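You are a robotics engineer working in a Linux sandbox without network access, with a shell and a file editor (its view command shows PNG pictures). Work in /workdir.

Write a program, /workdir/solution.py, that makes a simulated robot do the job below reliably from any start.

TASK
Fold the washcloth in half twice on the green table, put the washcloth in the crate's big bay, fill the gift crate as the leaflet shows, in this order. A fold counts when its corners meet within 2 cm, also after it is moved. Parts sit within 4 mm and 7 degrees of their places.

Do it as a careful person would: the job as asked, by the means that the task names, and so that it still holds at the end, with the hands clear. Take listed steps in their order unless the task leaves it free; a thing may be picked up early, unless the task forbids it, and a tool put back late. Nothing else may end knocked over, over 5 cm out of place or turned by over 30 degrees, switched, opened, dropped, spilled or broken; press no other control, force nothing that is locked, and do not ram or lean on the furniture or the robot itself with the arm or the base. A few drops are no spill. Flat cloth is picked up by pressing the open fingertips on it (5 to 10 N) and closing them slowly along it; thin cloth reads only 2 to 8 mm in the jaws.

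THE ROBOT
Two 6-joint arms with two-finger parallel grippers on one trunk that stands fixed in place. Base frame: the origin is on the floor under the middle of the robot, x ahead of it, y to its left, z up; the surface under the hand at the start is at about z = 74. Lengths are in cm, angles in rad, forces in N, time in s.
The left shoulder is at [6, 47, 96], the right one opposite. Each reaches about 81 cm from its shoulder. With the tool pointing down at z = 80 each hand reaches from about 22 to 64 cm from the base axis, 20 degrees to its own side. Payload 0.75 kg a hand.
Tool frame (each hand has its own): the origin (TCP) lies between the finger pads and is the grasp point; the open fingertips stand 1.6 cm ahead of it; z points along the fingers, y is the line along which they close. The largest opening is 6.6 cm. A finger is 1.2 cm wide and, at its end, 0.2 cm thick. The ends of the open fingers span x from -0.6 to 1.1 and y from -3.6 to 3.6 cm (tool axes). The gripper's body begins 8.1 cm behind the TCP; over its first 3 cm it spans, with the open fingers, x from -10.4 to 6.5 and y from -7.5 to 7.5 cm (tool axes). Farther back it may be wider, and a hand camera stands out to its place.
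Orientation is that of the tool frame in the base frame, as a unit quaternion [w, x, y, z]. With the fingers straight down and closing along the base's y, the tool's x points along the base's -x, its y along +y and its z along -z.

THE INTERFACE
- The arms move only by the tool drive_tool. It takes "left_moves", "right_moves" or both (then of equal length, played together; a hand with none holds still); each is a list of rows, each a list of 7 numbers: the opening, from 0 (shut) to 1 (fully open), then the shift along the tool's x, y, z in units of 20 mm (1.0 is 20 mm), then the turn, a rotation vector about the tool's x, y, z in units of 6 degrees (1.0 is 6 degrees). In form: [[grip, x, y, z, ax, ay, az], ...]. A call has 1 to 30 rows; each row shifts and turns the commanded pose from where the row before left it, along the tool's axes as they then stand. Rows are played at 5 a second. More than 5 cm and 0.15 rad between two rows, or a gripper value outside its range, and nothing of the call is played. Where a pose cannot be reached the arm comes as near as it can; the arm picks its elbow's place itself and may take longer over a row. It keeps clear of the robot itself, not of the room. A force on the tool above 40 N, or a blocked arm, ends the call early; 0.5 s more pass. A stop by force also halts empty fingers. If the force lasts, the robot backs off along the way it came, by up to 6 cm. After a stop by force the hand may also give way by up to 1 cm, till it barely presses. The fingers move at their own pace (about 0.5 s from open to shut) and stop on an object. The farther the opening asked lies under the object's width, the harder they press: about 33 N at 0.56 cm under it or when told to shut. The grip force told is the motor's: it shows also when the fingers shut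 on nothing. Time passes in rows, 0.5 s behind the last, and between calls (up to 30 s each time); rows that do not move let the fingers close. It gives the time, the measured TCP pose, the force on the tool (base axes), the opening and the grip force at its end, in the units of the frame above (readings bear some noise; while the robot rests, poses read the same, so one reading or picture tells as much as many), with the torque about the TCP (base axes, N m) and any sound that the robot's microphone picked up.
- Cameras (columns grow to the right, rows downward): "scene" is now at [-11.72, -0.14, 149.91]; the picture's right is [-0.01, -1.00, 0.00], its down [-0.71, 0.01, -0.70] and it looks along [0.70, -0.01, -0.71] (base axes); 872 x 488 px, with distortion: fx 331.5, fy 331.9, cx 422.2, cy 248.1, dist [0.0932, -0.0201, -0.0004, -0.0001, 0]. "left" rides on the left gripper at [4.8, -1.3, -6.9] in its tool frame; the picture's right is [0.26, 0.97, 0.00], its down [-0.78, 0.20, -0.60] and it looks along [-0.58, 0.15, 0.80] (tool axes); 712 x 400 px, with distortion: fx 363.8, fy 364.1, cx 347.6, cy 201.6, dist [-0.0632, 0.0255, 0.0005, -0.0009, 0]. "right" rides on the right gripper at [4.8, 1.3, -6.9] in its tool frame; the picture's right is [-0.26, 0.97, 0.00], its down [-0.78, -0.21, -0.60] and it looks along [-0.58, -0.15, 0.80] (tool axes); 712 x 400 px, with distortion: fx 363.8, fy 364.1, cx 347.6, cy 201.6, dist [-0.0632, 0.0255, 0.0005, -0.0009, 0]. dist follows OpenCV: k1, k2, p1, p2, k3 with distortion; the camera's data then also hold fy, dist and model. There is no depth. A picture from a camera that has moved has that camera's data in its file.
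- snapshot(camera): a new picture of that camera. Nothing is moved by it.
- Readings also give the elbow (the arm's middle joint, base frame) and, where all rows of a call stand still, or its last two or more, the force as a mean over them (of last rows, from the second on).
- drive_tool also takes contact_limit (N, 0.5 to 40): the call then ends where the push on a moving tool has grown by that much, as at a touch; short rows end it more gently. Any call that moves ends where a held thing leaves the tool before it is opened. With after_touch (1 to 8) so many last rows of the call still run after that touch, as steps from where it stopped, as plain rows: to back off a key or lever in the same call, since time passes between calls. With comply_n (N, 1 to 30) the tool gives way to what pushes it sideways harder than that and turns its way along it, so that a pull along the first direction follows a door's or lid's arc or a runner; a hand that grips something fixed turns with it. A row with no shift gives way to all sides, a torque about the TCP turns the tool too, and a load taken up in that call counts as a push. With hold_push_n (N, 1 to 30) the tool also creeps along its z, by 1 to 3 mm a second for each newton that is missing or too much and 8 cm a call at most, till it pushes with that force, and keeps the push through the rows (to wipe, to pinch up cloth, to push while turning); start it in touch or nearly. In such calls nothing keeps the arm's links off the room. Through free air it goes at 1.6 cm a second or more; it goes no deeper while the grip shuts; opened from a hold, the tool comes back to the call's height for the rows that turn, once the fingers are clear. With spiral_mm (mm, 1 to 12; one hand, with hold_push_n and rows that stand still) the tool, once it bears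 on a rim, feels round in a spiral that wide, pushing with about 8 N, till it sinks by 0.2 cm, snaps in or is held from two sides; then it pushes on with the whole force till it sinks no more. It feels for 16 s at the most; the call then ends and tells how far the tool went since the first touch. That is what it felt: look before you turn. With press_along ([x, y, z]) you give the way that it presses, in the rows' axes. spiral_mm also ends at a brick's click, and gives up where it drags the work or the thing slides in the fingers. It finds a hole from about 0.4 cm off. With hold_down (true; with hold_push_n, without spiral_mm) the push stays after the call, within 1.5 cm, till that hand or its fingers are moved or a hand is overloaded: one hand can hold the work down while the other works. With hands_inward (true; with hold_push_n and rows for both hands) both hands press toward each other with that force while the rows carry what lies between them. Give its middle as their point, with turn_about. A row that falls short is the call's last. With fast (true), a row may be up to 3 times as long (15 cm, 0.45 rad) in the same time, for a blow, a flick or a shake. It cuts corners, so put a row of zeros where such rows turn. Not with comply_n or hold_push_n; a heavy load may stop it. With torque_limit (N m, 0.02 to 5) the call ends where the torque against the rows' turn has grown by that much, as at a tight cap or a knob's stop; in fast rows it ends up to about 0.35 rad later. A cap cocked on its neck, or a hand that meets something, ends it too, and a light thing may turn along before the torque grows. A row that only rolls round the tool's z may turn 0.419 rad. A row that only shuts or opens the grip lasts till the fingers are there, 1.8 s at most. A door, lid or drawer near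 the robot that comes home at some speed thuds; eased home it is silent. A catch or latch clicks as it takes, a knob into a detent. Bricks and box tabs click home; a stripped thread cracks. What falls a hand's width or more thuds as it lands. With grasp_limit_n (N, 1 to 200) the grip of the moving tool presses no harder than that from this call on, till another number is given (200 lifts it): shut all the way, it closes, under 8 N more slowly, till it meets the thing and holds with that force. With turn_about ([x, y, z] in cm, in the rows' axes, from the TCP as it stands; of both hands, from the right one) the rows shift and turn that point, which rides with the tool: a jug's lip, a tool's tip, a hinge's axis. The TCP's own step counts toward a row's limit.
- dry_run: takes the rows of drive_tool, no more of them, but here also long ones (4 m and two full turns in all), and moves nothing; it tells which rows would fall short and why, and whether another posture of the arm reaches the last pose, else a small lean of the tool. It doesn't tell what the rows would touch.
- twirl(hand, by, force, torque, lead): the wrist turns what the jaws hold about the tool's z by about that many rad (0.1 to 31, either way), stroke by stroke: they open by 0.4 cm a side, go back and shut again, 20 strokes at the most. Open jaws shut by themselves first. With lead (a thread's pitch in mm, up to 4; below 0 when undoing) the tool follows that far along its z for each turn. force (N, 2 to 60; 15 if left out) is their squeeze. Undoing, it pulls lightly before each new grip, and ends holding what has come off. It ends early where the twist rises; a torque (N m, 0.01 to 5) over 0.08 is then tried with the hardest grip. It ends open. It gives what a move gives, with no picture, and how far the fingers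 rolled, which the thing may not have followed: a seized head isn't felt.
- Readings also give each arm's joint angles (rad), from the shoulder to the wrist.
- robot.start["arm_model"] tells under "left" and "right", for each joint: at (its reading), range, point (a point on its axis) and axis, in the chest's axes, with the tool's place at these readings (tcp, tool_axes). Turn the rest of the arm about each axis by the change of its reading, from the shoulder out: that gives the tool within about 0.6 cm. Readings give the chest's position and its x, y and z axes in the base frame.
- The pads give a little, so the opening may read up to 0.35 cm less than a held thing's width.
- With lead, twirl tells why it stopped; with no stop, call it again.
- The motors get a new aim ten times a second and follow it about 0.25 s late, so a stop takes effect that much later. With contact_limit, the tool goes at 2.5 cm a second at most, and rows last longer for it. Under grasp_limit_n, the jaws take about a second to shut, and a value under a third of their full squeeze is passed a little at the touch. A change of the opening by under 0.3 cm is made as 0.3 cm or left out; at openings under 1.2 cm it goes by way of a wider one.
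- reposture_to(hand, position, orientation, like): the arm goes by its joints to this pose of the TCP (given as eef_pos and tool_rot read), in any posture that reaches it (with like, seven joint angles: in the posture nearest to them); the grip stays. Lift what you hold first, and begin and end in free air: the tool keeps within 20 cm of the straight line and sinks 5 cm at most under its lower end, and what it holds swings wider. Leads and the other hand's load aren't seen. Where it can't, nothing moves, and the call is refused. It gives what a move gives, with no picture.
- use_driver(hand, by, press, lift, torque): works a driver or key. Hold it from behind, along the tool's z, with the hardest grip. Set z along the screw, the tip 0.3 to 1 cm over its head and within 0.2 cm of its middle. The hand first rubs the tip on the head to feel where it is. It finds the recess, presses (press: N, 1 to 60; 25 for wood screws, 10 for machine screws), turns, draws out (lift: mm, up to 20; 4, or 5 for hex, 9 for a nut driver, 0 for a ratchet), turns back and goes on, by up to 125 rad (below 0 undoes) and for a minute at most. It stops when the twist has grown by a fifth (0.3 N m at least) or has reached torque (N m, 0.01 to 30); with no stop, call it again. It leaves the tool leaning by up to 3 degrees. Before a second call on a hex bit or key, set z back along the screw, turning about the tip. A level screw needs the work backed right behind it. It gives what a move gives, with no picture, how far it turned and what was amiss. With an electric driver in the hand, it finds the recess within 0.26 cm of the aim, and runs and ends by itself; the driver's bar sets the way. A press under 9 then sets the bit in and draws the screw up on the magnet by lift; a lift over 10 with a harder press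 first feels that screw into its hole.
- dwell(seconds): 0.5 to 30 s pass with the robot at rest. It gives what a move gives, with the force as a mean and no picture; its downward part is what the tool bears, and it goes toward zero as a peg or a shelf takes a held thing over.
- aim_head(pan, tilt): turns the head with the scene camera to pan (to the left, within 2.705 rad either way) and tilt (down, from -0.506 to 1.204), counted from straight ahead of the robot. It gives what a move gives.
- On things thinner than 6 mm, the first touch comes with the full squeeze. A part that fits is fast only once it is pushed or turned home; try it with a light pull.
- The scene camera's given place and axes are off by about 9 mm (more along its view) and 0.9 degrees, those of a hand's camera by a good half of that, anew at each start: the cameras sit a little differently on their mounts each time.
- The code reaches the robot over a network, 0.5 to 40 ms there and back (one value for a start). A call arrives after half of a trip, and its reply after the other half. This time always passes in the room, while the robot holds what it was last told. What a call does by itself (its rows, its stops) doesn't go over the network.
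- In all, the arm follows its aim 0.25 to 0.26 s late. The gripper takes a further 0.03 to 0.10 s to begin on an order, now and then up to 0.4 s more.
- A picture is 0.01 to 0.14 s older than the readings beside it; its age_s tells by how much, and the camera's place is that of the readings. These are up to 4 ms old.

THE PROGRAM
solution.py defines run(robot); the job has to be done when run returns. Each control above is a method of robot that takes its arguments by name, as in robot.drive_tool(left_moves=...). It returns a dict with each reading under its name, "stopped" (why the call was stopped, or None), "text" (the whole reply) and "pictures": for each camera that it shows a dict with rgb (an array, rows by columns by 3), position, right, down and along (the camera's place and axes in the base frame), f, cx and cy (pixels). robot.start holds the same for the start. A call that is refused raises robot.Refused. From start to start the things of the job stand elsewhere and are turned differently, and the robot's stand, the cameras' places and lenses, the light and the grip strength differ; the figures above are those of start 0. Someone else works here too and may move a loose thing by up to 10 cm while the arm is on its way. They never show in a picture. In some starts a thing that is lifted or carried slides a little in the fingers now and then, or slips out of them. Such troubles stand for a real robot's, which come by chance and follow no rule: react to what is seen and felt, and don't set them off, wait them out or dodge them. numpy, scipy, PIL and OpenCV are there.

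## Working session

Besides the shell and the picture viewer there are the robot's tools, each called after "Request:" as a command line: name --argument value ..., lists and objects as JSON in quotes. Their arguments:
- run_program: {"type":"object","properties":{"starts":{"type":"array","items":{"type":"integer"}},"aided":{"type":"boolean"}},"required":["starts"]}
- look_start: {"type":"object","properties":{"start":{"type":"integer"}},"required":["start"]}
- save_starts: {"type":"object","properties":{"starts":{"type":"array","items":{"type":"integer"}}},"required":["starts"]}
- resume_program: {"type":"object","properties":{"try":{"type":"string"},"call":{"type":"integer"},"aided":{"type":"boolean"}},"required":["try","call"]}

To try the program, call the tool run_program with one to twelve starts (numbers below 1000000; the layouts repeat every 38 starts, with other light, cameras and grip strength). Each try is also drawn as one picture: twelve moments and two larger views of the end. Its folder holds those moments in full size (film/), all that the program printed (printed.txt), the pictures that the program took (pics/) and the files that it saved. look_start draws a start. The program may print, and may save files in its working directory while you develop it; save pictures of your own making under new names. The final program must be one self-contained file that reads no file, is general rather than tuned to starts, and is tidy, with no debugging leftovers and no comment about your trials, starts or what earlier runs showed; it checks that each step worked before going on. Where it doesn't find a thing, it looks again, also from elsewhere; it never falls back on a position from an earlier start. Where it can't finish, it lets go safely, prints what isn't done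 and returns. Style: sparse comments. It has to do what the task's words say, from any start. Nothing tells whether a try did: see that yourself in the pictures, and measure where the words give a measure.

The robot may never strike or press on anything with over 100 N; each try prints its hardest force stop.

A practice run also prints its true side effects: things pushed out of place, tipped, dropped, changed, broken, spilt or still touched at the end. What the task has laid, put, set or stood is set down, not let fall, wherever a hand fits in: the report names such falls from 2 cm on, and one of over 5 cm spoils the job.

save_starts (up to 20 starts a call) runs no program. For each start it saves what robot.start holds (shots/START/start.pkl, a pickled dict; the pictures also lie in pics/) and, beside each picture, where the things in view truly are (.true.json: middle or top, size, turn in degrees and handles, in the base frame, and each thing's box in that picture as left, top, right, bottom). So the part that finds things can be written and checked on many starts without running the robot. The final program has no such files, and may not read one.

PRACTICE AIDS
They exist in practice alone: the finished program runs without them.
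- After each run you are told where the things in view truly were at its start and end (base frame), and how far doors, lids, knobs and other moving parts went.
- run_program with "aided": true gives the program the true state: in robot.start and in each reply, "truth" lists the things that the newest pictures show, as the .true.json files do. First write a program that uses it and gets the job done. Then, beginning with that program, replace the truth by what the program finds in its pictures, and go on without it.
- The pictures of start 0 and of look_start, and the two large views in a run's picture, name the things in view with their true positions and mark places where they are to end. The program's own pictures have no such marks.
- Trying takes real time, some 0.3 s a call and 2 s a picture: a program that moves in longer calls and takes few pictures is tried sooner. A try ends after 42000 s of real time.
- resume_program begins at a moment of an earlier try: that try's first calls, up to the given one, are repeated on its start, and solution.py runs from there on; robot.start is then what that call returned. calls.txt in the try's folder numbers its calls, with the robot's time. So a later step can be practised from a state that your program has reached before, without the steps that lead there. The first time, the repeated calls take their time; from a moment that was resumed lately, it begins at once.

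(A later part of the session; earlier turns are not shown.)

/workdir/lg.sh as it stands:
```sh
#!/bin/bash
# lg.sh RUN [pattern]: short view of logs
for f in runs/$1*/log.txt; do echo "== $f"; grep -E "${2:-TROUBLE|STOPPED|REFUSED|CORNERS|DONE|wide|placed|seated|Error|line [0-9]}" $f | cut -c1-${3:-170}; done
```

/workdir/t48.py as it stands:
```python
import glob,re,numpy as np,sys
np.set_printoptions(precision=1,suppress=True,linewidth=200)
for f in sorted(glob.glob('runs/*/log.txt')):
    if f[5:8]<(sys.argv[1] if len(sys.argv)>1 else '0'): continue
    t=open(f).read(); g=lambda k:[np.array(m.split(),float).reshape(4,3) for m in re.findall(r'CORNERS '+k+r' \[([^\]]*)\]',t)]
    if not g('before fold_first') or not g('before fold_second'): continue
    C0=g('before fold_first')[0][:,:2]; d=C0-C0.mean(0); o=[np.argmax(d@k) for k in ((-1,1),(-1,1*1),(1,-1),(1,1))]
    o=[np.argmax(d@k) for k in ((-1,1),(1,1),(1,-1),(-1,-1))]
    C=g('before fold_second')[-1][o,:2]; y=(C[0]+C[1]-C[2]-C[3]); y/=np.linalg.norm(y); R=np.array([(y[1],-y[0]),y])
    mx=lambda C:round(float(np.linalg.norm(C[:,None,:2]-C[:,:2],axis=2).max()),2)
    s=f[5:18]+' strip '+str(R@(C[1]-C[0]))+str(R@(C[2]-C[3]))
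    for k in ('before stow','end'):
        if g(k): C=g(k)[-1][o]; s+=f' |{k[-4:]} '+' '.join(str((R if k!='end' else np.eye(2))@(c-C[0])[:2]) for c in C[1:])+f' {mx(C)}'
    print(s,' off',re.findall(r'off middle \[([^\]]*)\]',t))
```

```bash
cd /workdir; python3 t48.py 095; python3 t65.py | grep ^095 | cut -c1-120;  ./lg.sh 095 "TROUBLE|STOPPED|REFUSED|Error|found|caught" 120; awk '/CHECKPOINT s2/{f=1} f' runs/095_start103/log.txt | grep -vE " (jar|fit|observe) " | sed 's/stopped in row/row/; s/the force on the tool changed.*got//' | cut -c1-220 | head -50
```

```text
095_start100/ strip [0.7 1.1][0.7 1.3] |stow [0.6 1.2] [0.6 0.6] [ 0.  -0.4] 1.71 |end [0.5 0.1] [ 0.3 -0.3] [-0.4 -1.3] 1.66  off ['0.26 0.2 ']
095_start102/ strip [1.1 1. ][0.5 1.2] |stow [1.2 0.9] [0.9 1.1] [ 0.9 -0.5] 1.6 |end [0.8 0. ] [0.7 0. ] [ 0.2 -1.1] 1.25  off ['0.01 0.12']
095_start103/ strip [0.6 1.1][0.5 1.4] |stow [0.6 1.2] [1. 1.] [ 0.4 -0.2] 1.41 |end [0.2 0.1] [0.2 0.1] [ 0.1 -1. ] 1.1  off ['-0.    0.28']
095_start114/ strip [0.8 1.2][0.6 1.4] |stow [0.9 1.2] [0.5 0.4] [-0.3  0.1] 1.63 |end [0.7 0.1] [ 0.3 -0.5] [-0.6 -1.1] 1.77  off ['-0.03  0.12']
095_start118/ strip [1.  0.8][0.4 1.1] |stow [1.  0.8] [0.7 0.1] [ 0.6 -1.1] 1.94 |end [0.7 0. ] [ 0.4 -0.4] [ 0.4 -1.9] 1.94  off ['0.33 0.15']
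095_start128/ strip [0.8 1. ][0.6 1.1] |stow [0.7 0.9] [0.3 0.6] [-0.2 -0.3] 1.5 |end [0.8 0.5] [1.  0.3] [ 1.  -1.1] 1.61  off ['0.14 0.06']
095_start85/l strip [1.1 1. ][0.4 1.2] |stow [1.  0.9] [0.3 1. ] [-0.3 -0.1] 1.64 |end [0.5 0. ] [ 0.3 -0.3] [-0.3 -0.9] 1.2  off ['0.28 0.12']
095_start86/l strip [2.7 1.3][0.4 1.2] |stow [0.7 0.1] [-0.3  1.7] [-0.6  0.2] 1.92 |end [ 0.7 -1.3] [-0.2  0. ] [-1.6 -0.8] 2.35  off ['0.26 0.36']
095_start95/l strip [1.1 0.8][0.5 1. ] |stow [1.1 0.8] [ 1.  -0.1] [ 0.6 -1.1] 1.96 |end [0.9 0. ] [ 1.1 -0.5] [ 0.8 -1.7] 1.88  off ['0.31 0.33']
095_start98/l strip [0.8 0.9][0.5 1.1] |stow [0.8 0.9] [0.4 1.1] [-0.1 -0.1] 1.35 |end [0.6 0. ] [0.3 0. ] [ 0.  -1.1] 1.25  off ['0.31 0.11']
095_start100 3-2 [ 0.  -0.6] 4-1 [ 0.  -0.4] slid [ 0.8 -6.8] dr 2.49 -0.03 ac ['0.48'] 0.61 ['-0.54', '-0.27'] 1.4 0.9 
095_start102 3-2 [-0.3  0.2] 4-1 [ 0.9 -0.5] slid [0.1 0.2] dr -0.4 -0.02 ac ['0.18'] 0.59 ['-0.42'] 1.4 1.0 s1.0 s2.3 1
095_start103 3-2 [ 0.4 -0.2] 4-1 [ 0.4 -0.2] slid [ 0.3 -3.6] dr 2.65 -0.04 ac ['0.43'] 0.67 ['-0.50', '-0.41'] 1.5 0.9 
095_start114 3-2 [-0.4 -0.8] 4-1 [-0.3  0.1] slid [ 0.6 -7.3] dr 1.91 -0.04 ac ['0.37'] 0.86 ['0.12'] 1.5 1.9 4.5 
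095_start118 3-2 [-0.3 -0.7] 4-1 [ 0.6 -1.1] slid [0.2 0.1] dr -0.49 -0.02 ac ['0.36'] 0.58 ['-0.47'] 0.9 s1.1 s2.3 2.0 
095_start128 3-2 [-0.4 -0.3] 4-1 [-0.2 -0.3] slid [ 0.3 -4.4] dr 2.02 -0.02 ac ['0.35'] 0.61 ['-0.43'] 1.4 1.0 s1.0 s2.3
095_start85/ 3-2 [-0.7  0.1] 4-1 [-0.3 -0.1] slid [ 1.3 -8.4] dr 1.93 -0.05 ac ['0.23'] 0.62 ['-0.39'] 1.4 1.0 s2.2 2.0 
095_start86/ 3-2 [-1.   1.6] 4-1 [-0.6  0.2] slid [ 0.2 -2.1] dr 4.64 -0.09 ac ['-0.99'] 0.71 ['-2.07', '-1.09', '0.15']
095_start95/ 3-2 [-0.1 -0.9] 4-1 [ 0.6 -1.1] slid [ 0.9 -8.3] dr 1.97 -0.03 ac ['0.24'] 0.59 ['-0.41'] 1.5 0.9 s2.3 1.9 
095_start98/ 3-2 [-0.4  0.2] 4-1 [-0.1 -0.1] slid [-0.1  1.1] dr -0.06 -0. ac ['0.31'] 0.67 ['-0.51', '-0.27'] 1.4 1.0 s
== runs/095_start100/log.txt
113 STOPPED drive_tool stopped in row 9 (right hand): the force on the tool changed by as much as was asked; the command
== runs/095_start102/log.txt
143 STOPPED drive_tool stopped in row 9 (right hand): the force on the tool changed by as much as was asked; the command
== runs/095_start103/log.txt
142 STOPPED drive_tool stopped in row 8 (right hand): the force on the tool changed by as much as was asked; the command
157 STOPPED drive_tool stopped in row 7 (right hand): the force on the tool changed by as much as was asked; the command
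172 STOPPED drive_tool stopped in row 7 (right hand): the force on the tool changed by as much as was asked; the command
183 STOPPED drive_tool stopped in row 7 (right hand): the force on the tool changed by as much as was asked; the command
198 STOPPED drive_tool stopped in row 7 (right hand): the force on the tool changed by as much as was asked; the command
201 TROUBLE the first short divider the short plate does not go in
== runs/095_start114/log.txt
174 STOPPED drive_tool stopped in row 7 (right hand): the force on the tool changed by as much as was asked; the command
190 STOPPED drive_tool stopped in row 8 (right hand): the force on the tool changed by as much as was asked; the command
== runs/095_start118/log.txt
032 REFUSED reposture_to it found no way there; nothing moved
== runs/095_start128/log.txt
== runs/095_start85/log.txt
== runs/095_start86/log.txt
== runs/095_start95/log.txt
261 STOPPED drive_tool stopped in row 6 (right hand): the held thing left the tool; the commanded pose is now the measur
383 STOPPED drive_tool stopped in row 23 (right hand): the force on the tool changed by as much as was asked; the comman
== runs/095_start98/log.txt
118 CHECKPOINT s2 call 118
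122 straddle None [ 0.01  0.02  0.05  0.    0.   -0.  ]
123 left grip 1.00 -5.00 [ 0.    0.03  0.08  0.    0.   -0.  ] 0.18
124 drawn 0.18 (true [ 7.5 67.3  7.2] est [ 7.7  67.33  7.19] yaw -108.00 -108.20 tilt 1 0.80 crate [ 38.4 -31.7])
129 straddle None [ 0.23  0.06  0.16 -0.    0.   -0.  ]
131 clamp right [-0.03  0.02  0.03  0.    0.   -0.  ] 0.18 (true [-4.  35.   7.8] est [-3.76 34.99  7.82] yaw -90.00 -90.20 tilt 1 0.50 crate [ 38.4 -31.7])
135 hover (true [  3.6 -10.3  10.4] est [  3.47 -10.39  10.5 ] yaw -90.00 -89.80 tilt 8 7.70 crate [ 38.4 -31.7])
141 entry None [ 0.01 -0.04 -0.05  0.   -0.    0.01] [ 0.3 -0.1  1.5]
142 STOPPED drive_tool row 8 (right hand): 
142 entered [-0.33 -0.01 -1.78  0.01 -0.   -0.01] [0.  0.2 0.1] (true [  3.3 -10.1   4.4] est [  3.25 -10.16   4.41] yaw -89.00 -89.50 tilt 3 0.50 crate [ 38.4 -31.7])
144 seat True 1.81
149 wide 1 0.71 0.85 (0.75 0.49)
149 hover (true [  3.3 -10.2  10.5] est [  3.23 -10.3   10.57] yaw -90.00 -90.00 tilt 11 9.10 crate [ 38.4 -31.7])
155 entry None [ 0.01 -0.12 -0.18  0.   -0.   -0.  ] [1.1 0.6 1.6]
157 STOPPED drive_tool row 7 (right hand): 
157 entered [-0.36 -0.13 -2.04  0.01 -0.   -0.01] [-0.8  0.   6.1] (true [  3.5 -10.1   4.7] est [  3.38 -10.16   4.68] yaw -89.00 -89.60 tilt 4 0.80 crate [ 38.4 -31.7])
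159 wide 1 0.57 0.08 (0.70 0.41)
159 seat True 2.03
164 wide 1 0.68 0.30 (0.69 0.58)
164 hover (true [  3.3 -10.2  10.6] est [  3.26 -10.31  10.58] yaw -90.00 -89.60 tilt 12 8.90 crate [ 38.4 -31.7])
170 entry None [ 0.04 -0.1  -0.17  0.01  0.   -0.  ] [ 1.  -1.1  2.2]
172 STOPPED drive_tool row 7 (right hand): 
172 entered [-0.37 -0.19 -2.06  0.01  0.   -0.01] [-1.3 -0.1  8.4] (true [  3.6 -10.1   4.7] est [  3.44 -10.16   4.69] yaw -89.00 -89.60 tilt 4 0.60 crate [ 38.4 -31.7])
174 wide 1 0.50 0.08 (0.55 0.57)
174 seat True 2.06
179 wide 1 0.75 1.60 (0.85 0.19)
179 wide 1 0.58 0.19 (0.72 0.60)
179 hover (true [  3.5 -10.3  10.6] est [  3.41 -10.41  10.54] yaw -90.00 -89.90 tilt 12 8.70 crate [ 38.4 -31.7])
182 entry None [ 0.05 -0.04  0.01  0.    0.    0.01] [0.3 0.2 1.8]
183 STOPPED drive_tool row 7 (right hand): 
183 entered [-0.31 -0.1  -2.09  0.01 -0.    0.  ] [-0.5 -1.   6.7] (true [  3.5 -10.1   4.7] est [  3.4  -10.21   4.72] yaw -90.00 -90.30 tilt 4 0.60 crate [ 38.4 -31.7])
185 wide 0.30 0.74 0.82 (0.86 1.88)
185 wide 1 0.60 0.11 (0.65 0.45)
185 seat True 2.05
190 wide 1 0.63 0.21 (0.67 0.67)
190 hover (true [  3.4 -10.2  10.5] est [  3.27 -10.32  10.52] yaw -90.00 -90.00 tilt 12 9.00 crate [ 38.4 -31.7])
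196 entry None [ 0.15  0.08 -0.02 -0.   -0.    0.01] [1.5 0.5 2.7]
198 STOPPED drive_tool row 7 (right hand): 
198 entered [-0.34 -0.12 -1.97  0.01  0.   -0.01] [-1.4  0.2  6. ] (true [  3.5 -10.1   4.6] est [  3.36 -10.16   4.6 ] yaw -89.00 -89.40 tilt 4 0.50 crate [ 38.4 -31.7])
200 wide 0.30 0.74 1.85 (0.86 3.56)
200 wide 1 0.68 0.28 (0.82 1.12)
200 seat True 1.97
201 TROUBLE the first short divider the short plate does not go in
201 CHECKPOINT trouble3 call 201
210 FINAL long divider [  0.1 -10.    2.7] -180.00 0
210 FINAL short divider [ 3.1 26.3  2.1] -89.00 0
210 FINAL short divider [ 3.3 68.7  2.5] -108.00 0
210 FINAL gift card [ 2.4 58.1  3.2] -108.00 0
210 FINAL bath oil bottle [ 27.4 -18.6   4.9] 149.00 0
210 FINAL bath foam bottle [27.7 23.7  4.9] 112.00 0
```

```bash
cd /workdir && ls && wc -l src/*.py
```

```text
__pycache__
build.sh
build0.sh
cl.py
cl2.py
dev.py
ed.py
full.py
hp.py
kin.py
kit.py
lab2.py
lg.sh
lib0.py
lint.py
m1.py
m10.py
m11.py
m12.py
m13.py
m14.py
m15.py
m16.py
m17.py
m18.py
m19.py
m2.py
m20.py
m21.py
m22.py
m23.py
m24.py
m25.py
m26.py
m27.py
m28.py
m29.py
m3.py
m30.py
m31.py
m32.py
m33.py
m34.py
m35.py
m36.py
m37.py
m38.py
m39.py
m4.py
m40.py
m41.py
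m42.py
m5.py
m6.py
m7.py
m8.py
m9.py
m_cal.py
m_fr.py
mk.sh
mk3.sh
off.py
pics
pics.py
pinchlab.py
rect.py
res.sh
runs
sheet.py
shots
solution.py
spy.py
src
start0
t1.py
t10.py
t11.py
t12.py
t13.py
t14.py
t15.py
t16.py
t17.py
t18.py
t19.py
t2.py
t20.py
t21.py
t22.py
t23.py
t24.py
t25.py
t26.py
t27.py
t28.py
t29.py
t3.py
t30.py
t31.py
t32.py
t33.py
t34.py
t35.py
t36.py
t37.py
t38.py
t39.py
t4.py
t40.py
t41.py
t42.py
t43.py
t44.py
t45.py
t46.py
t47.py
t48.py
t49.py
t5.py
t50.py
t51.py
t52.py
t53.py
t54.py
t55.py
t56.py
t57.py
t58.py
t59.py
t6.py
t60.py
t61.py
t62.py
t63.py
t64.py
t65.py
t66.py
t7.py
t8.py
t9.py
tmp
truth.py
    72 src/a_base.py
   322 src/b_vision.py
   295 src/c_robot.py
   314 src/d_world.py
   182 src/e_setup.py
   366 src/f_cloth.py
   458 src/g_plates.py
   258 src/h_jars.py
    50 src/i_job.py
  2317 total
```

```bash
cd /workdir && cat src/g_plates.py
```

```text
from src.f_cloth import *


# The dividers and the card

# Pairs of grips, the left hand's and the right hand's: place along the plate, height, lean
GRIPS = {kind: [[pose((x, 0, z), facing(180, lean)) for x, z, lean in pair] for pair in pairs] for kind, *pairs in (
    ("long", ((-7.9, 3.5, -40), (0.9, 3.9, 12))),
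    ("short", ((-5.0, 3.5, -40), (3.3, 3.9, 12)), ((-1.6, 3.8, -40), (3.3, 3.9, 26))),
    ("card", ((-2.2, 3.3, -45), (1.6, 5.4, 20))))}
SEATS = (pose((0, -10.1, 0.6), rz(180)), pose((3.25, -10.1, 0.6), rz(-90)), pose((-3.25, -10.1, 0.6), rz(-90)),
         pose((-10.35, 6.03, 1.2), rz(-90)))
MEETING = pose((34, 0, 80), rz(-90))
SHAPES = {kind: Shape(boxes, step=0.25) for kind, boxes in PLATES.items()}
CLAMPED = (0.2, 0.05, 0.25, 0.008, 0.02, 0.008)
SEATED = (0.15, 0.1, 0.3, 0.01, 0.02, 0.005)


def clamped(grip):
    """A plate's pose in the hand once the pads have squared it."""
    R = rexp(np.cross(grip[:3, 1], Y * np.sign(grip[1, 1]))) @ grip[:3, :3]
    return pose(grip[:3, 3] * (1, 0, 1), R)


def entry(kind):
    """Poses of a plate relative to its seat: one corner goes in first and bears on that end of the slot.
    The card is also pressed flat against the crate's wall."""
    if kind == "card":
        end, steps = -1, ((-0.6, -0.45, 4.8, 12, 3), (-0.6, -0.45, 3.4, 12, 3), (-0.6, 0.3, 3.4, 12, 3),
                          (-0.6, 0.3, 2.2, 12, 3), (0.3, 0.3, 2.2, 12, 3), (0.45, 0.35, 2.2, 2, 2),
                          (0.4, 0.3, 1.7, -1.5, 1), (0.05, 0.08, 1.2, 0, 0), (0, 0.03, 0.45, 0, 0))
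    else:
        tilt = 6 if kind == "long" else 9
        end, steps = 1, ((-0.25, 0, 5.8, tilt, 0), (-0.25, 0, 3.9, tilt, 0), (0.15, 0, 3.8, tilt, 0),
                         (0.22, 0, 3.8, 0, 0), (0, 0, 3.3, 0, 0), (0, 0, -0.1, 0, 0))
    half = PLATES[kind][0][1]
    return [pose((end * (half + x), y, z), rx(roll) @ ry(end * tilt)) @ pose(-end * half * X)
            for x, y, z, tilt, roll in steps]


class Fitting(Folding):
    def holds_plate(self, arm, kind):
        return -0.17 < arm.width - 2 * PLATES[kind][0][3] < 0.15

    def rack_grips(self, index):
        """The plate's frame in the rack, taken from either end, and the pair of grips that the left hand has room for."""
        world, (kind, slot) = self.world, SLOTS[index]
        world.shapes["rack"] = rack_shape(SLOTS[index + 1:])
        found = [(frame, pair) for least in (0.5, 0.25) for pair in GRIPS[kind] for frame in (slot, slot @ pose(R=rz(180)))
                 for T in [world.place("rack") @ frame @ pair[0]]
                 if self.fits(self.left, [T, T @ pose(-2.5 * Z), T @ pose(-5.5 * Z), shifted(T, 3 * Z)], 2.4, least=least)]
        world.shapes["rack"] = rack_shape(SLOTS[index:])
        if not found:
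            raise Trouble("the rack is out of reach")
        return found[0]

    def sees_rack(self):
        """Plates may lean in their slots; then the bare rack is matched."""
        world = self.world
        view, full = world.look(self.left), world.shapes["rack"]
        if world.observe(view, "rack", 0.65):
            return True
        world.shapes["rack"] = rack_shape(())
        found = world.observe(view, "rack")
        world.shapes["rack"] = full
        return found

    def straddle(self, arm, T):
        """Brings the fingers to either side of a plate. Tells whether they got there."""
        body, near, arm.opening = self.body, T @ pose(-3.2 * Z), 2.2
        body.go(arm, near, step=1.2)
        body.settle({arm: near}, 0.4, 2)
        stopped = body.go(arm, T, step=1.0)
        body.note("straddle", stopped, untwist(inv(T) @ arm.tool()))
        if not stopped and np.linalg.norm((T - arm.tool())[:3, 3]) < 1.0:
            body.settle({arm: T}, 0.15, 2)
        return not stopped and np.linalg.norm((T - arm.tool())[:3, 3]) < 0.6

    def draw_plate(self, index):
        """The left hand takes a plate out of the rack. Gives the grip that this leaves for the right hand."""
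        body, world, arm = self.body, self.world, self.left
        kind = SLOTS[index][0]
        for _ in range(5):
            frame, (grip, other) = self.rack_grips(index)
            arm.opening, planned = 4.5, world.place("rack") @ frame @ grip
            self.travel({arm: planned @ pose(-5.5 * Z)})
            if not self.sees_rack():
                self.survey()
                continue
            T = world.place("rack") @ frame @ grip
            if np.linalg.norm((T - planned)[:3, 3]) > 1:
                continue
            if self.straddle(arm, T):
                break
            self.back_off(arm, 2.4)
        else:
            raise Trouble("the hand does not get to the plate in the rack")
        body.grip(arm, 0, 3)
        body.note("left grip", frame[0, 0], grip[0, 3], untwist(inv(T) @ arm.tool()), arm.width)
        world.hold(arm, SHAPES[kind], clamped(inv(arm.tool()) @ T @ inv(grip)), CLAMPED)
        world.shapes["rack"] = rack_shape(SLOTS[index + 1:])
        world.loosen("rack", 0.05)
        out = arm.line(shifted(T, 1.5 * Z), step=0.5)
        if self.holds_plate(arm, kind):
            body.play({arm: out + arm.line(shifted(T, 5 * Z), start=out[-1], step=2.0)})
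        body.note("drawn", arm.width, self.truth())
        return other

    def hand_over(self, kind, taker, grip, meeting):
        """The other hand takes the held plate by its faces. Tells whether it has it."""
        body, world, giver = self.body, self.world, self.world.holder
        for _ in range(5):
            taker.opening = 4.5
            self.travel({giver: meeting @ inv(world.in_hand()), taker: meeting @ grip @ pose(-6 * Z)}, last=taker)
            if giver.width < 0.04:
                return False
            if self.watch(["held"], world.look(), world.look(taker)):
                if self.plate_off(meeting) > 1.5:
                    continue
                if self.clamp(kind, taker, grip):
                    self.back_off(giver, min(OPEN, giver.width + 2.1))
                    return True
            world.loosen("held", 1)
        return False

    def clamp(self, kind, arm, grip):
        """Closes a hand on the faces of the plate before it. Tells whether it holds."""
        body, world = self.body, self.world
        T = world.place("held") @ grip
        if self.straddle(arm, T):
            body.grip(arm, 0, 3)
        body.note("clamp", arm.name, untwist(inv(T) @ arm.tool()), arm.width, self.truth())
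        if not self.holds_plate(arm, kind):
            self.back_off(arm, 2.4)
            return False
        world.hold(arm, SHAPES[kind], clamped(inv(arm.tool()) @ world.place("held")), CLAMPED)
        return True

    def back_off(self, arm, opening):
        away = arm.line(arm.target() @ pose(-7 * Z), step=1.8)
        self.body.play({arm: [arm.aim] * 2 + away}, {arm: [opening]})

    def plate_off(self, T):
        """How far the held or standing plate is from a pose, at the worst of its points."""
        P = self.world.shapes["held"].P
        return np.linalg.norm(apply(inv(T) @ self.world.place("held"), P) - P, axis=1).max()

    def watch(self, names, *views):
        """Takes in what pictures show of things. Tells whether all were found."""
        return np.any([[self.world.observe(view, name, 0.45) for name in names] for view in views], 0).all()

    def gauge_card(self):
        """The hand that holds the card sees only its edge, so the other one looks at its face."""
        world, ((grip_left, grip_right),) = self.world, GRIPS["card"]
        middle = MEETING @ pose((-1.6, 0, 2.8))
        self.left.opening = OPEN
        self.travel({self.left: vantage(self.left, middle[:3, 3], (MEETING @ grip_left)[:3, :3], 18),
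                     self.right: middle @ pose(R=rx(40)) @ pose(-2.8 * Z) @ grip_right}, last=self.left)
        world.loosen("held", 0.7)
        world.observe(world.look(self.left), "held")
        self.body.note("gauged", self.truth())

    def enter(self, kind, way):
        """Tells whether the hand got to the end of the way; a card may be left to slide the last bit."""
        body, arm = self.body, self.right
        body.go(arm, way[0], step=0.5)
        body.settle({arm: way[0]}, 0.1)
        entered = -2 if kind == "card" else -1
        stopped = body.play({arm: arm.line(*way[1:entered], step=0.35, turn=0.03)}, contact_limit=26)
        body.note("entry", stopped, untwist(inv(way[entered - 1]) @ arm.tool()), arm.force)
        if stopped or arm.force[2] > 18:
            return False
        if kind != "card":
            body.settle({arm: way[-2]}, 0.15, 2)
        body.play({arm: arm.line(*way[entered:], step=0.4)}, contact_limit=18)
        body.note("entered", untwist(inv(way[-1]) @ arm.tool()), arm.force, self.truth())
        return np.linalg.norm((way[-1] - arm.tool())[:3, 3]) < (1.4 if kind == "card" else 0.65)

    def insert(self, kind, seat):
        """Lowers the held plate into its slot. Tells whether it is in."""
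        body, world, arm = self.body, self.world, self.right
        names = ("crate",) if kind == "card" else ("crate", "held")

        def poses():
            return [world.place("crate") @ seat @ T @ inv(world.in_hand()) for T in entry(kind)]

        for attempt in range(5):
            if kind == "card":
                self.gauge_card()
            above = shifted(poses()[0], 1.0 * Z)
            self.travel({arm: above, self.left: PARK["left"]})
            view = world.look()
            if not self.holds_plate(arm, kind):
                return False
            if not self.watch(names, view, world.look(arm)):
                world.track(view, "crate")
                continue
            body.note("hover", self.truth())
            way = poses()
            if np.linalg.norm((way[0] - above)[:3, 3]) > 2.5:
                continue
            home = self.enter(kind, way)
            if kind != "card":
                found = self.watch(names, world.look(), world.look(arm))
                home = self.plate_off(world.place("crate") @ seat) < 0.9 and (found or home or attempt > 1)
                body.note("seat", found, self.plate_off(world.place("crate") @ seat))
            if home:
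                return True
            body.go(arm, shifted(arm.target(), (above[2, 3] - arm.target()[2, 3]) * Z), step=0.7)
        raise Trouble(f"the {kind} plate does not go in")

    def stands_in(self, kind, T, *arms):
        """Tells whether the cameras show a plate standing free at a pose."""
        self.world.hold(None, SHAPES[kind], T, SEATED)
        seen = any(self.world.observe(self.world.look(arm), "held", 0.45) for arm in arms)
        self.body.note("stands", seen, self.plate_off(T), self.truth())
        return seen and self.plate_off(T) < 0.6


# A plate that has got away

FLIP = pose(R=rz(180))
FLAT = {kind: pose(R=rx(90)) @ pose(-shape.middle) for kind, shape in SHAPES.items()}
LYING = (0.4, 0.6, 0.4, 0.08, 0.04, 0.04)
PINCHED = (0.2, 0.15, 0.2, 0.02, 0.03, 0.03)
# Slots and print, which tell a plate's top from its bottom
MARKS = {"long": list(product((-3.25, 3.25), [0.1], (2.6, 3.1, 3.6))), "short": list(product([0], [0.1], (0.5, 1, 1.5))),
         "card": list(product(np.linspace(-1.6, 1.6, 17), [0.1], (3.8, 4.0, 4.2, 4.4)))}


def floor_at(P, floors):
    """The height of the table, or of one of the floors, under each point."""
    camera = pose((40, 0, 900), DOWN)
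    rays = unit(apply(inv(camera), P))
    return 900 - cast(camera, rays, floors)[0] * rays[:, 2]


def resting(kind, T, floors):
    """The pose in which a lying plate comes to rest from about the pose T."""
    flat = T @ inv(FLAT[kind])
    P = (0.85 * apply(FLAT[kind], SHAPES[kind].P)) @ flat[:3, :3].T
    z, *slope = linprog(X, -np.c_[np.ones(len(P)), P[:, :2]], -floor_at(P + flat[:3, 3], floors), bounds=(None, None)).x
    R = rexp(np.cross(flat[:3, 2], unit(Z - vec(*slope, 0)))) @ flat[:3, :3]
    return pose((*flat[:2, 3], z + PLATES[kind][0][3]), R) @ FLAT[kind]


def locate_plate(view, camera, kind, spots, known, slants, least):
    """The pose in which a lying plate's colour best fills its outline, or None; known upright things are left out."""
    paints = ("white",) if kind == "card" else ("purple", "pink")
    v, u = np.nonzero(view.mask(*paints))
    rays = view.rays(np.c_[u, v])
    upright = apply(camera, rays * cast(camera, rays, known)[0][:, None])[:, 2] > TABLE + 1.6
    view.label[v[upright], u[upright]] = -1
    spots = spots[view.shows(camera, spots[:, None] + vec(X, Y, -X, -Y), *paints).mean(1) > 0.4]
    rim = np.array([(x, y, 0) for x, y in product((-1, -0.7, -0.35, 0, 0.35, 0.7, 1), repeat=2) if 1 in (abs(x), abs(y))])
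    half, best = apply(FLAT[kind], SHAPES[kind].P).max(0), (least, None)
    for slant, yaw in product(slants, range(0, 180, 3)) if len(spots) else ():
        R, at = rz(yaw) @ rx(slant), spots * (1, 1, 0) + (TABLE + 1) * Z if slant else spots
        inside, outside = (view.shows(camera, at[:, None] + (rim * (half + d)) @ R.T, *paints).mean(1)
                           for d in ((-0.3, 0.4) if view.arm else (-0.8, 0.6)))
        if (inside - outside).max() > best[0]:
            best = (inside - outside).max(), pose(at[np.argmax(inside - outside)], R) @ FLAT[kind]
    return best[1]


def edge_grips(kind):
    """Poses of a hand that has a flat plate's edges between its fingertips, each with the width of that grip."""
    places = {"long": [(x, 0, 0, 4.2) for x in (-4.5, 4.5, -7.5, 7.5)], "short": [(x, 0, 0, 4.2) for x in (-2, 2, -4.5, 4.5)],
              "card": [(0, 1.2, 90, 5.0), (1.4, 0, 0, 5.6), (-1.4, 0, 0, 5.6)]}[kind]
    for lean, (x, y, yaw, span), turn in product((0, 10, -10, 20, -20), places, (0, 180)):
        T = tip_pose(vec(x, y, -PLATES[kind][0][3]), facing(yaw + turn, lean))
        yield inv(FLAT[kind]) @ T @ pose(-0.35 * X), span


class Retrieving(Fitting):
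    def floors(self):
        return [(Shape(boxes), self.world.place(name)) for name, boxes in (("rack", RACK), ("crate", CRATE))]

    def sees_lying(self, kind, more_views):
        """Looks for a plate that lies anywhere, and then along it from above, where a standing one would look thin."""
        world, shape, floors = self.world, SHAPES[kind], self.floors()

        def locate(view, spots, *search):
            spots[:, 2] = floor_at(spots, floors) + 0.3
            return locate_plate(view, world.camera(view), kind, spots, world.solids(), *search)

        def rate(T):
            world.hold(None, shape, T, LYING)
            M, _, share, _ = world.match(view, "held")
            face, marks = (view.sample(view.project(apply(M, P))) for P in (0.7 * shape.P + 0.3 * shape.middle, MARKS[kind]))
            self.body.note("rate", T[:3, 3], share, np.linalg.norm(marks - np.median(face, 0), axis=1).mean())
            return share + np.linalg.norm(marks - np.median(face, 0), axis=1).mean() / 100

        scene, area = world.look(), table_spots(world.front + 1, 70, world.right_end + 2, world.left_end - 2, 0.4)
        hints = (locate(view, area, [0], 0.45) for view in chain([scene], more_views))
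        T = next((T for T in hints if T is not None), None)
        if T is None:
            return False
        x, y, _ = middle = apply(T, shape.middle)
        arm = self.left if y > 0 else self.right
        yaw = np.degrees(np.arctan2(T[1, 0], T[0, 0]))
        poses = (vantage(arm, middle, facing(yaw + turn, lean), 25, (0, -0.05))
                 for lean in range(25, -30, -5) for turn in (0, 180, 25, 155, -25, 205))
        above = next((U for U in poses if self.fits(arm, [U])), None)
        if above is None:
            return False
        arm.opening = OPEN
        self.travel({arm: above})
        view = world.look(arm)
        T = locate(view, table_spots(x - 3, x + 3, y - 3, y + 3, 0.2), (0, 21, -21), 0.55)
        if T is not None:
            T = resting(kind, T, floors) @ inv(FLAT[kind])
            turns = range(0, 360, 90 if kind == "card" else 180)
            world.hold(None, shape, max((T @ pose(R=rz(turn)) @ FLAT[kind] for turn in turns), key=rate), LYING)
            self.watch(["held"], view, scene)
            T = resting(kind, world.place("held"), floors)
            self.body.note("found", world.place("held")[:3].T, self.plate_off(T), self.truth())
            if self.plate_off(T) < 0.7:
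                world.hold(None, shape, T, (0.2, 0.05, 0.2, 0.01, 0.02, 0.005))
        self.park()
        return T is not None

    def pass_plan(self, kind, giver, held):
        """How the other hand can take a plate that is held by its edges, each hand coming from its own side.
        Gives the taker, its pair of grips, the plate's end that these count from, and the meeting; or None."""
        taker, plans = self.left if giver is self.right else self.right, []
        for roll, yaw, end, pair in product(range(-75, 76, 15), range(0, 360, 15), (pose(), FLIP), GRIPS[kind]):
            meeting = pose((36, 0, 87), rz(yaw) @ rx(roll)) @ pose(-SHAPES[kind].middle)
            poses = {giver: meeting @ inv(held @ end), taker: meeting @ pair[taker is self.right]}
            spread = poses[self.right][1, 2] - poses[self.left][1, 2]
            if spread > 0.5 and all(arm.reaches(T, 0.1) and arm.reaches(T @ pose(-7 * Z)) for arm, T in poses.items()):
                plans.append((spread, poses, (taker, pair, end, meeting)))
        for _, poses, plan in sorted(plans, key=lambda entry: -entry[0]):
            if apart(*(arm.hull(arm.joints(T), 2.4 if arm is taker else 6) for arm, T in poses.items())) > 0.5:
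                return plan
        return None

    def pinch_edges(self, kind, arm, grip, span):
        """Presses the fingertips down on either side of the lying plate and lifts it. Tells whether they hold."""
        body, world = self.body, self.world
        T = world.place("held") @ grip
        body.go(arm, T @ pose(-0.8 * Z), step=1.0)
        body.settle({arm: T @ pose(-0.8 * Z)}, 0.1)
        if not body.play({arm: arm.line(T, step=0.3) + [arm.joints(T)] * 3}, hold_push_n=4):
            body.grip(arm, 0, 4, hold_push_n=3)
        body.note("edges", untwist(inv(T) @ arm.tool()), arm.width)
        if abs(arm.width - span + 0.15) > 0.4:
            body.grip(arm, min(OPEN, span + 1.4))
        body.go(arm, shifted(T, 1.5 * Z), shifted(T, 4 * Z), step=0.8)
        body.anchor(arm)
        body.note("edges lifted", arm.width, self.truth())
        if abs(arm.width - span + 0.15) > 0.4:
            return False
        world.hold(arm, SHAPES[kind], inv(grip), PINCHED)
        return True

    def approach(self, arm, grip, opening):
        """Tells whether the hand, from just before its grip, sees the plate where it was."""
        before, arm.opening = self.world.place("held"), opening
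        self.travel({arm: before @ grip @ pose(-6 * Z)})
        return self.world.observe(self.world.look(arm), "held", 0.35) and self.plate_off(before) < 1.5

    def lifts(self, kind, T):
        """The hands, grips and widths with which there is room to lift a plate that lies at T."""
        for arm, (grip, span) in product(self.arms, edge_grips(kind)):
            poses = [T @ grip @ pose(-0.7 * Z), T @ grip @ pose(-6 * Z), shifted(T @ grip, 4 * Z)]
            if self.fits(arm, poses, min(OPEN, span + 1.4), least=0.15):
                yield arm, grip, span

    def slides(self, kind):
        """Ways along which the lying plate can slide to where it is easy to lift, the shortest first."""
        world, P, floors = self.world, SHAPES[kind].P, self.floors()
        ways = {heading: [world.place("held")] for heading in range(0, 360, 30)}
        for step, heading in product(range(15), list(ways)):
            if heading in ways:
                T = resting(kind, shifted(ways[heading][-1], rz(heading) @ X), floors)
                before, Q = apply(ways[heading][-1], P), apply(T, P)
                climbs = Q[:, 2].max() > before[:, 2].max() + 0.9
                overhangs = Q[:, 0].min() < min(world.front + 3, before[:, 0].min())
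                if climbs or overhangs or world.clearance(Q + 0.4 * Z) < 0:
                    del ways[heading]
                    continue
                ways[heading].append(T)
                if step > 1 and all(len(list(self.lifts(kind, U))) > 5 for U in ways[heading][-2:]):
                    yield ways[heading]

    def slide_clear(self, kind):
        """Draws the lying plate along under two fingertips."""
        body, top = self.body, PLATES[kind][0][3] * Z
        presses = [inv(FLAT[kind]) @ tip_pose(top, facing(yaw, lean)) for lean in (0, 15, -15, 30, -30, 45, -45)
                   for yaw in (90, -90)]
        for way in self.slides(kind):
            for arm, press in product(self.arms, presses):
                poses = [T @ press for T in way]
                if self.fits(arm, [T @ pose(-d * Z) for T in poses for d in (0.7, 6)], 3, least=0.15):
                    if self.approach(arm, press, 3):
                        body.go(arm, poses[0], step=1.0)
                        body.play({arm: [arm.aim] * 4}, hold_push_n=4)
                        body.play({arm: arm.line(*poses[1:], step=0.4)}, hold_push_n=4)
                        body.note("slid", apply(way[-1], SHAPES[kind].middle), untwist(inv(poses[-1]) @ arm.tool()), arm.force)
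                        self.back_off(arm, 3)
                        arm.lost = True
                    return
        raise Trouble(f"the fallen {kind} plate is out of reach")

    def take_lying(self, index):
        """One hand lifts the plate by its edges and the other takes it by its faces. Gives the right hand's grip."""
        world, kind = self.world, SLOTS[index][0]
        for arm, grip, span in self.lifts(kind, world.place("held")):
            plan = self.pass_plan(kind, arm, inv(grip))
            if plan:
                break
        else:
            return self.slide_clear(kind)
        taker, pair, end, meeting = plan
        if self.approach(arm, grip, min(OPEN, span + 1.4)) and self.pinch_edges(kind, arm, grip, span):
            world.hold(arm, SHAPES[kind], world.in_hand() @ end, PINCHED)
            if self.hand_over(kind, taker, pair[taker is self.right], meeting):
                self.park(arm)
        return pair[1]

    def take_again(self, index):
        """Draws a plate out of the crate that stands there amiss."""
        world, arm, kind = self.world, self.right, SLOTS[index][0]
        seat, grip = world.place("crate") @ SEATS[index], GRIPS[kind][0][1]
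        world.hold(None, SHAPES[kind], seat, (0.4, 0.5, 0.8, 0.1, 0.07, 0.03))
        world.observe(world.look(), "held", 0.45)
        if self.plate_off(seat) < 4 and self.approach(arm, grip, 4.5) and self.clamp(kind, arm, grip):
            self.body.go(arm, seat @ pose(6 * Z) @ inv(world.in_hand()), step=0.6, turn=0.03)
        return grip

    def pack_plate(self, index):
        world, kind, seat = self.world, SLOTS[index][0], SEATS[index]
        take = standing = self.draw_plate
        for attempt in range(8):
            try:
                grip = take(index)
                if world.holder is self.left and self.holds_plate(self.left, kind):
                    self.hand_over(kind, self.right, grip, MEETING @ pose(-grip[0, 3] * X))
                inserted = world.holder is self.right and self.holds_plate(self.right, kind) and self.insert(kind, seat)
            except Slip:
                inserted = False
            arm = world.holder
            if arm and not inserted and arm.width > 0.04:
                raise Trouble(f"the {kind} plate does not show in the hand")
            world.drop()
            if arm:
                self.back_off(arm, 1.4)
            if arm is self.right:
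                standing = self.take_again
                if self.stands_in(kind, world.place("crate") @ seat, arm, None):
                    world.drop()
                    world.shapes["crate"] = Shape(world.shapes["crate"].boxes + boxes_at(seat, PLATES[kind]))
                    return
            world.drop()
            self.survey()
            take = self.take_lying if self.sees_lying(kind, self.other_views() if attempt else ()) else standing
        raise Trouble(f"the {kind} plate has got away")
```

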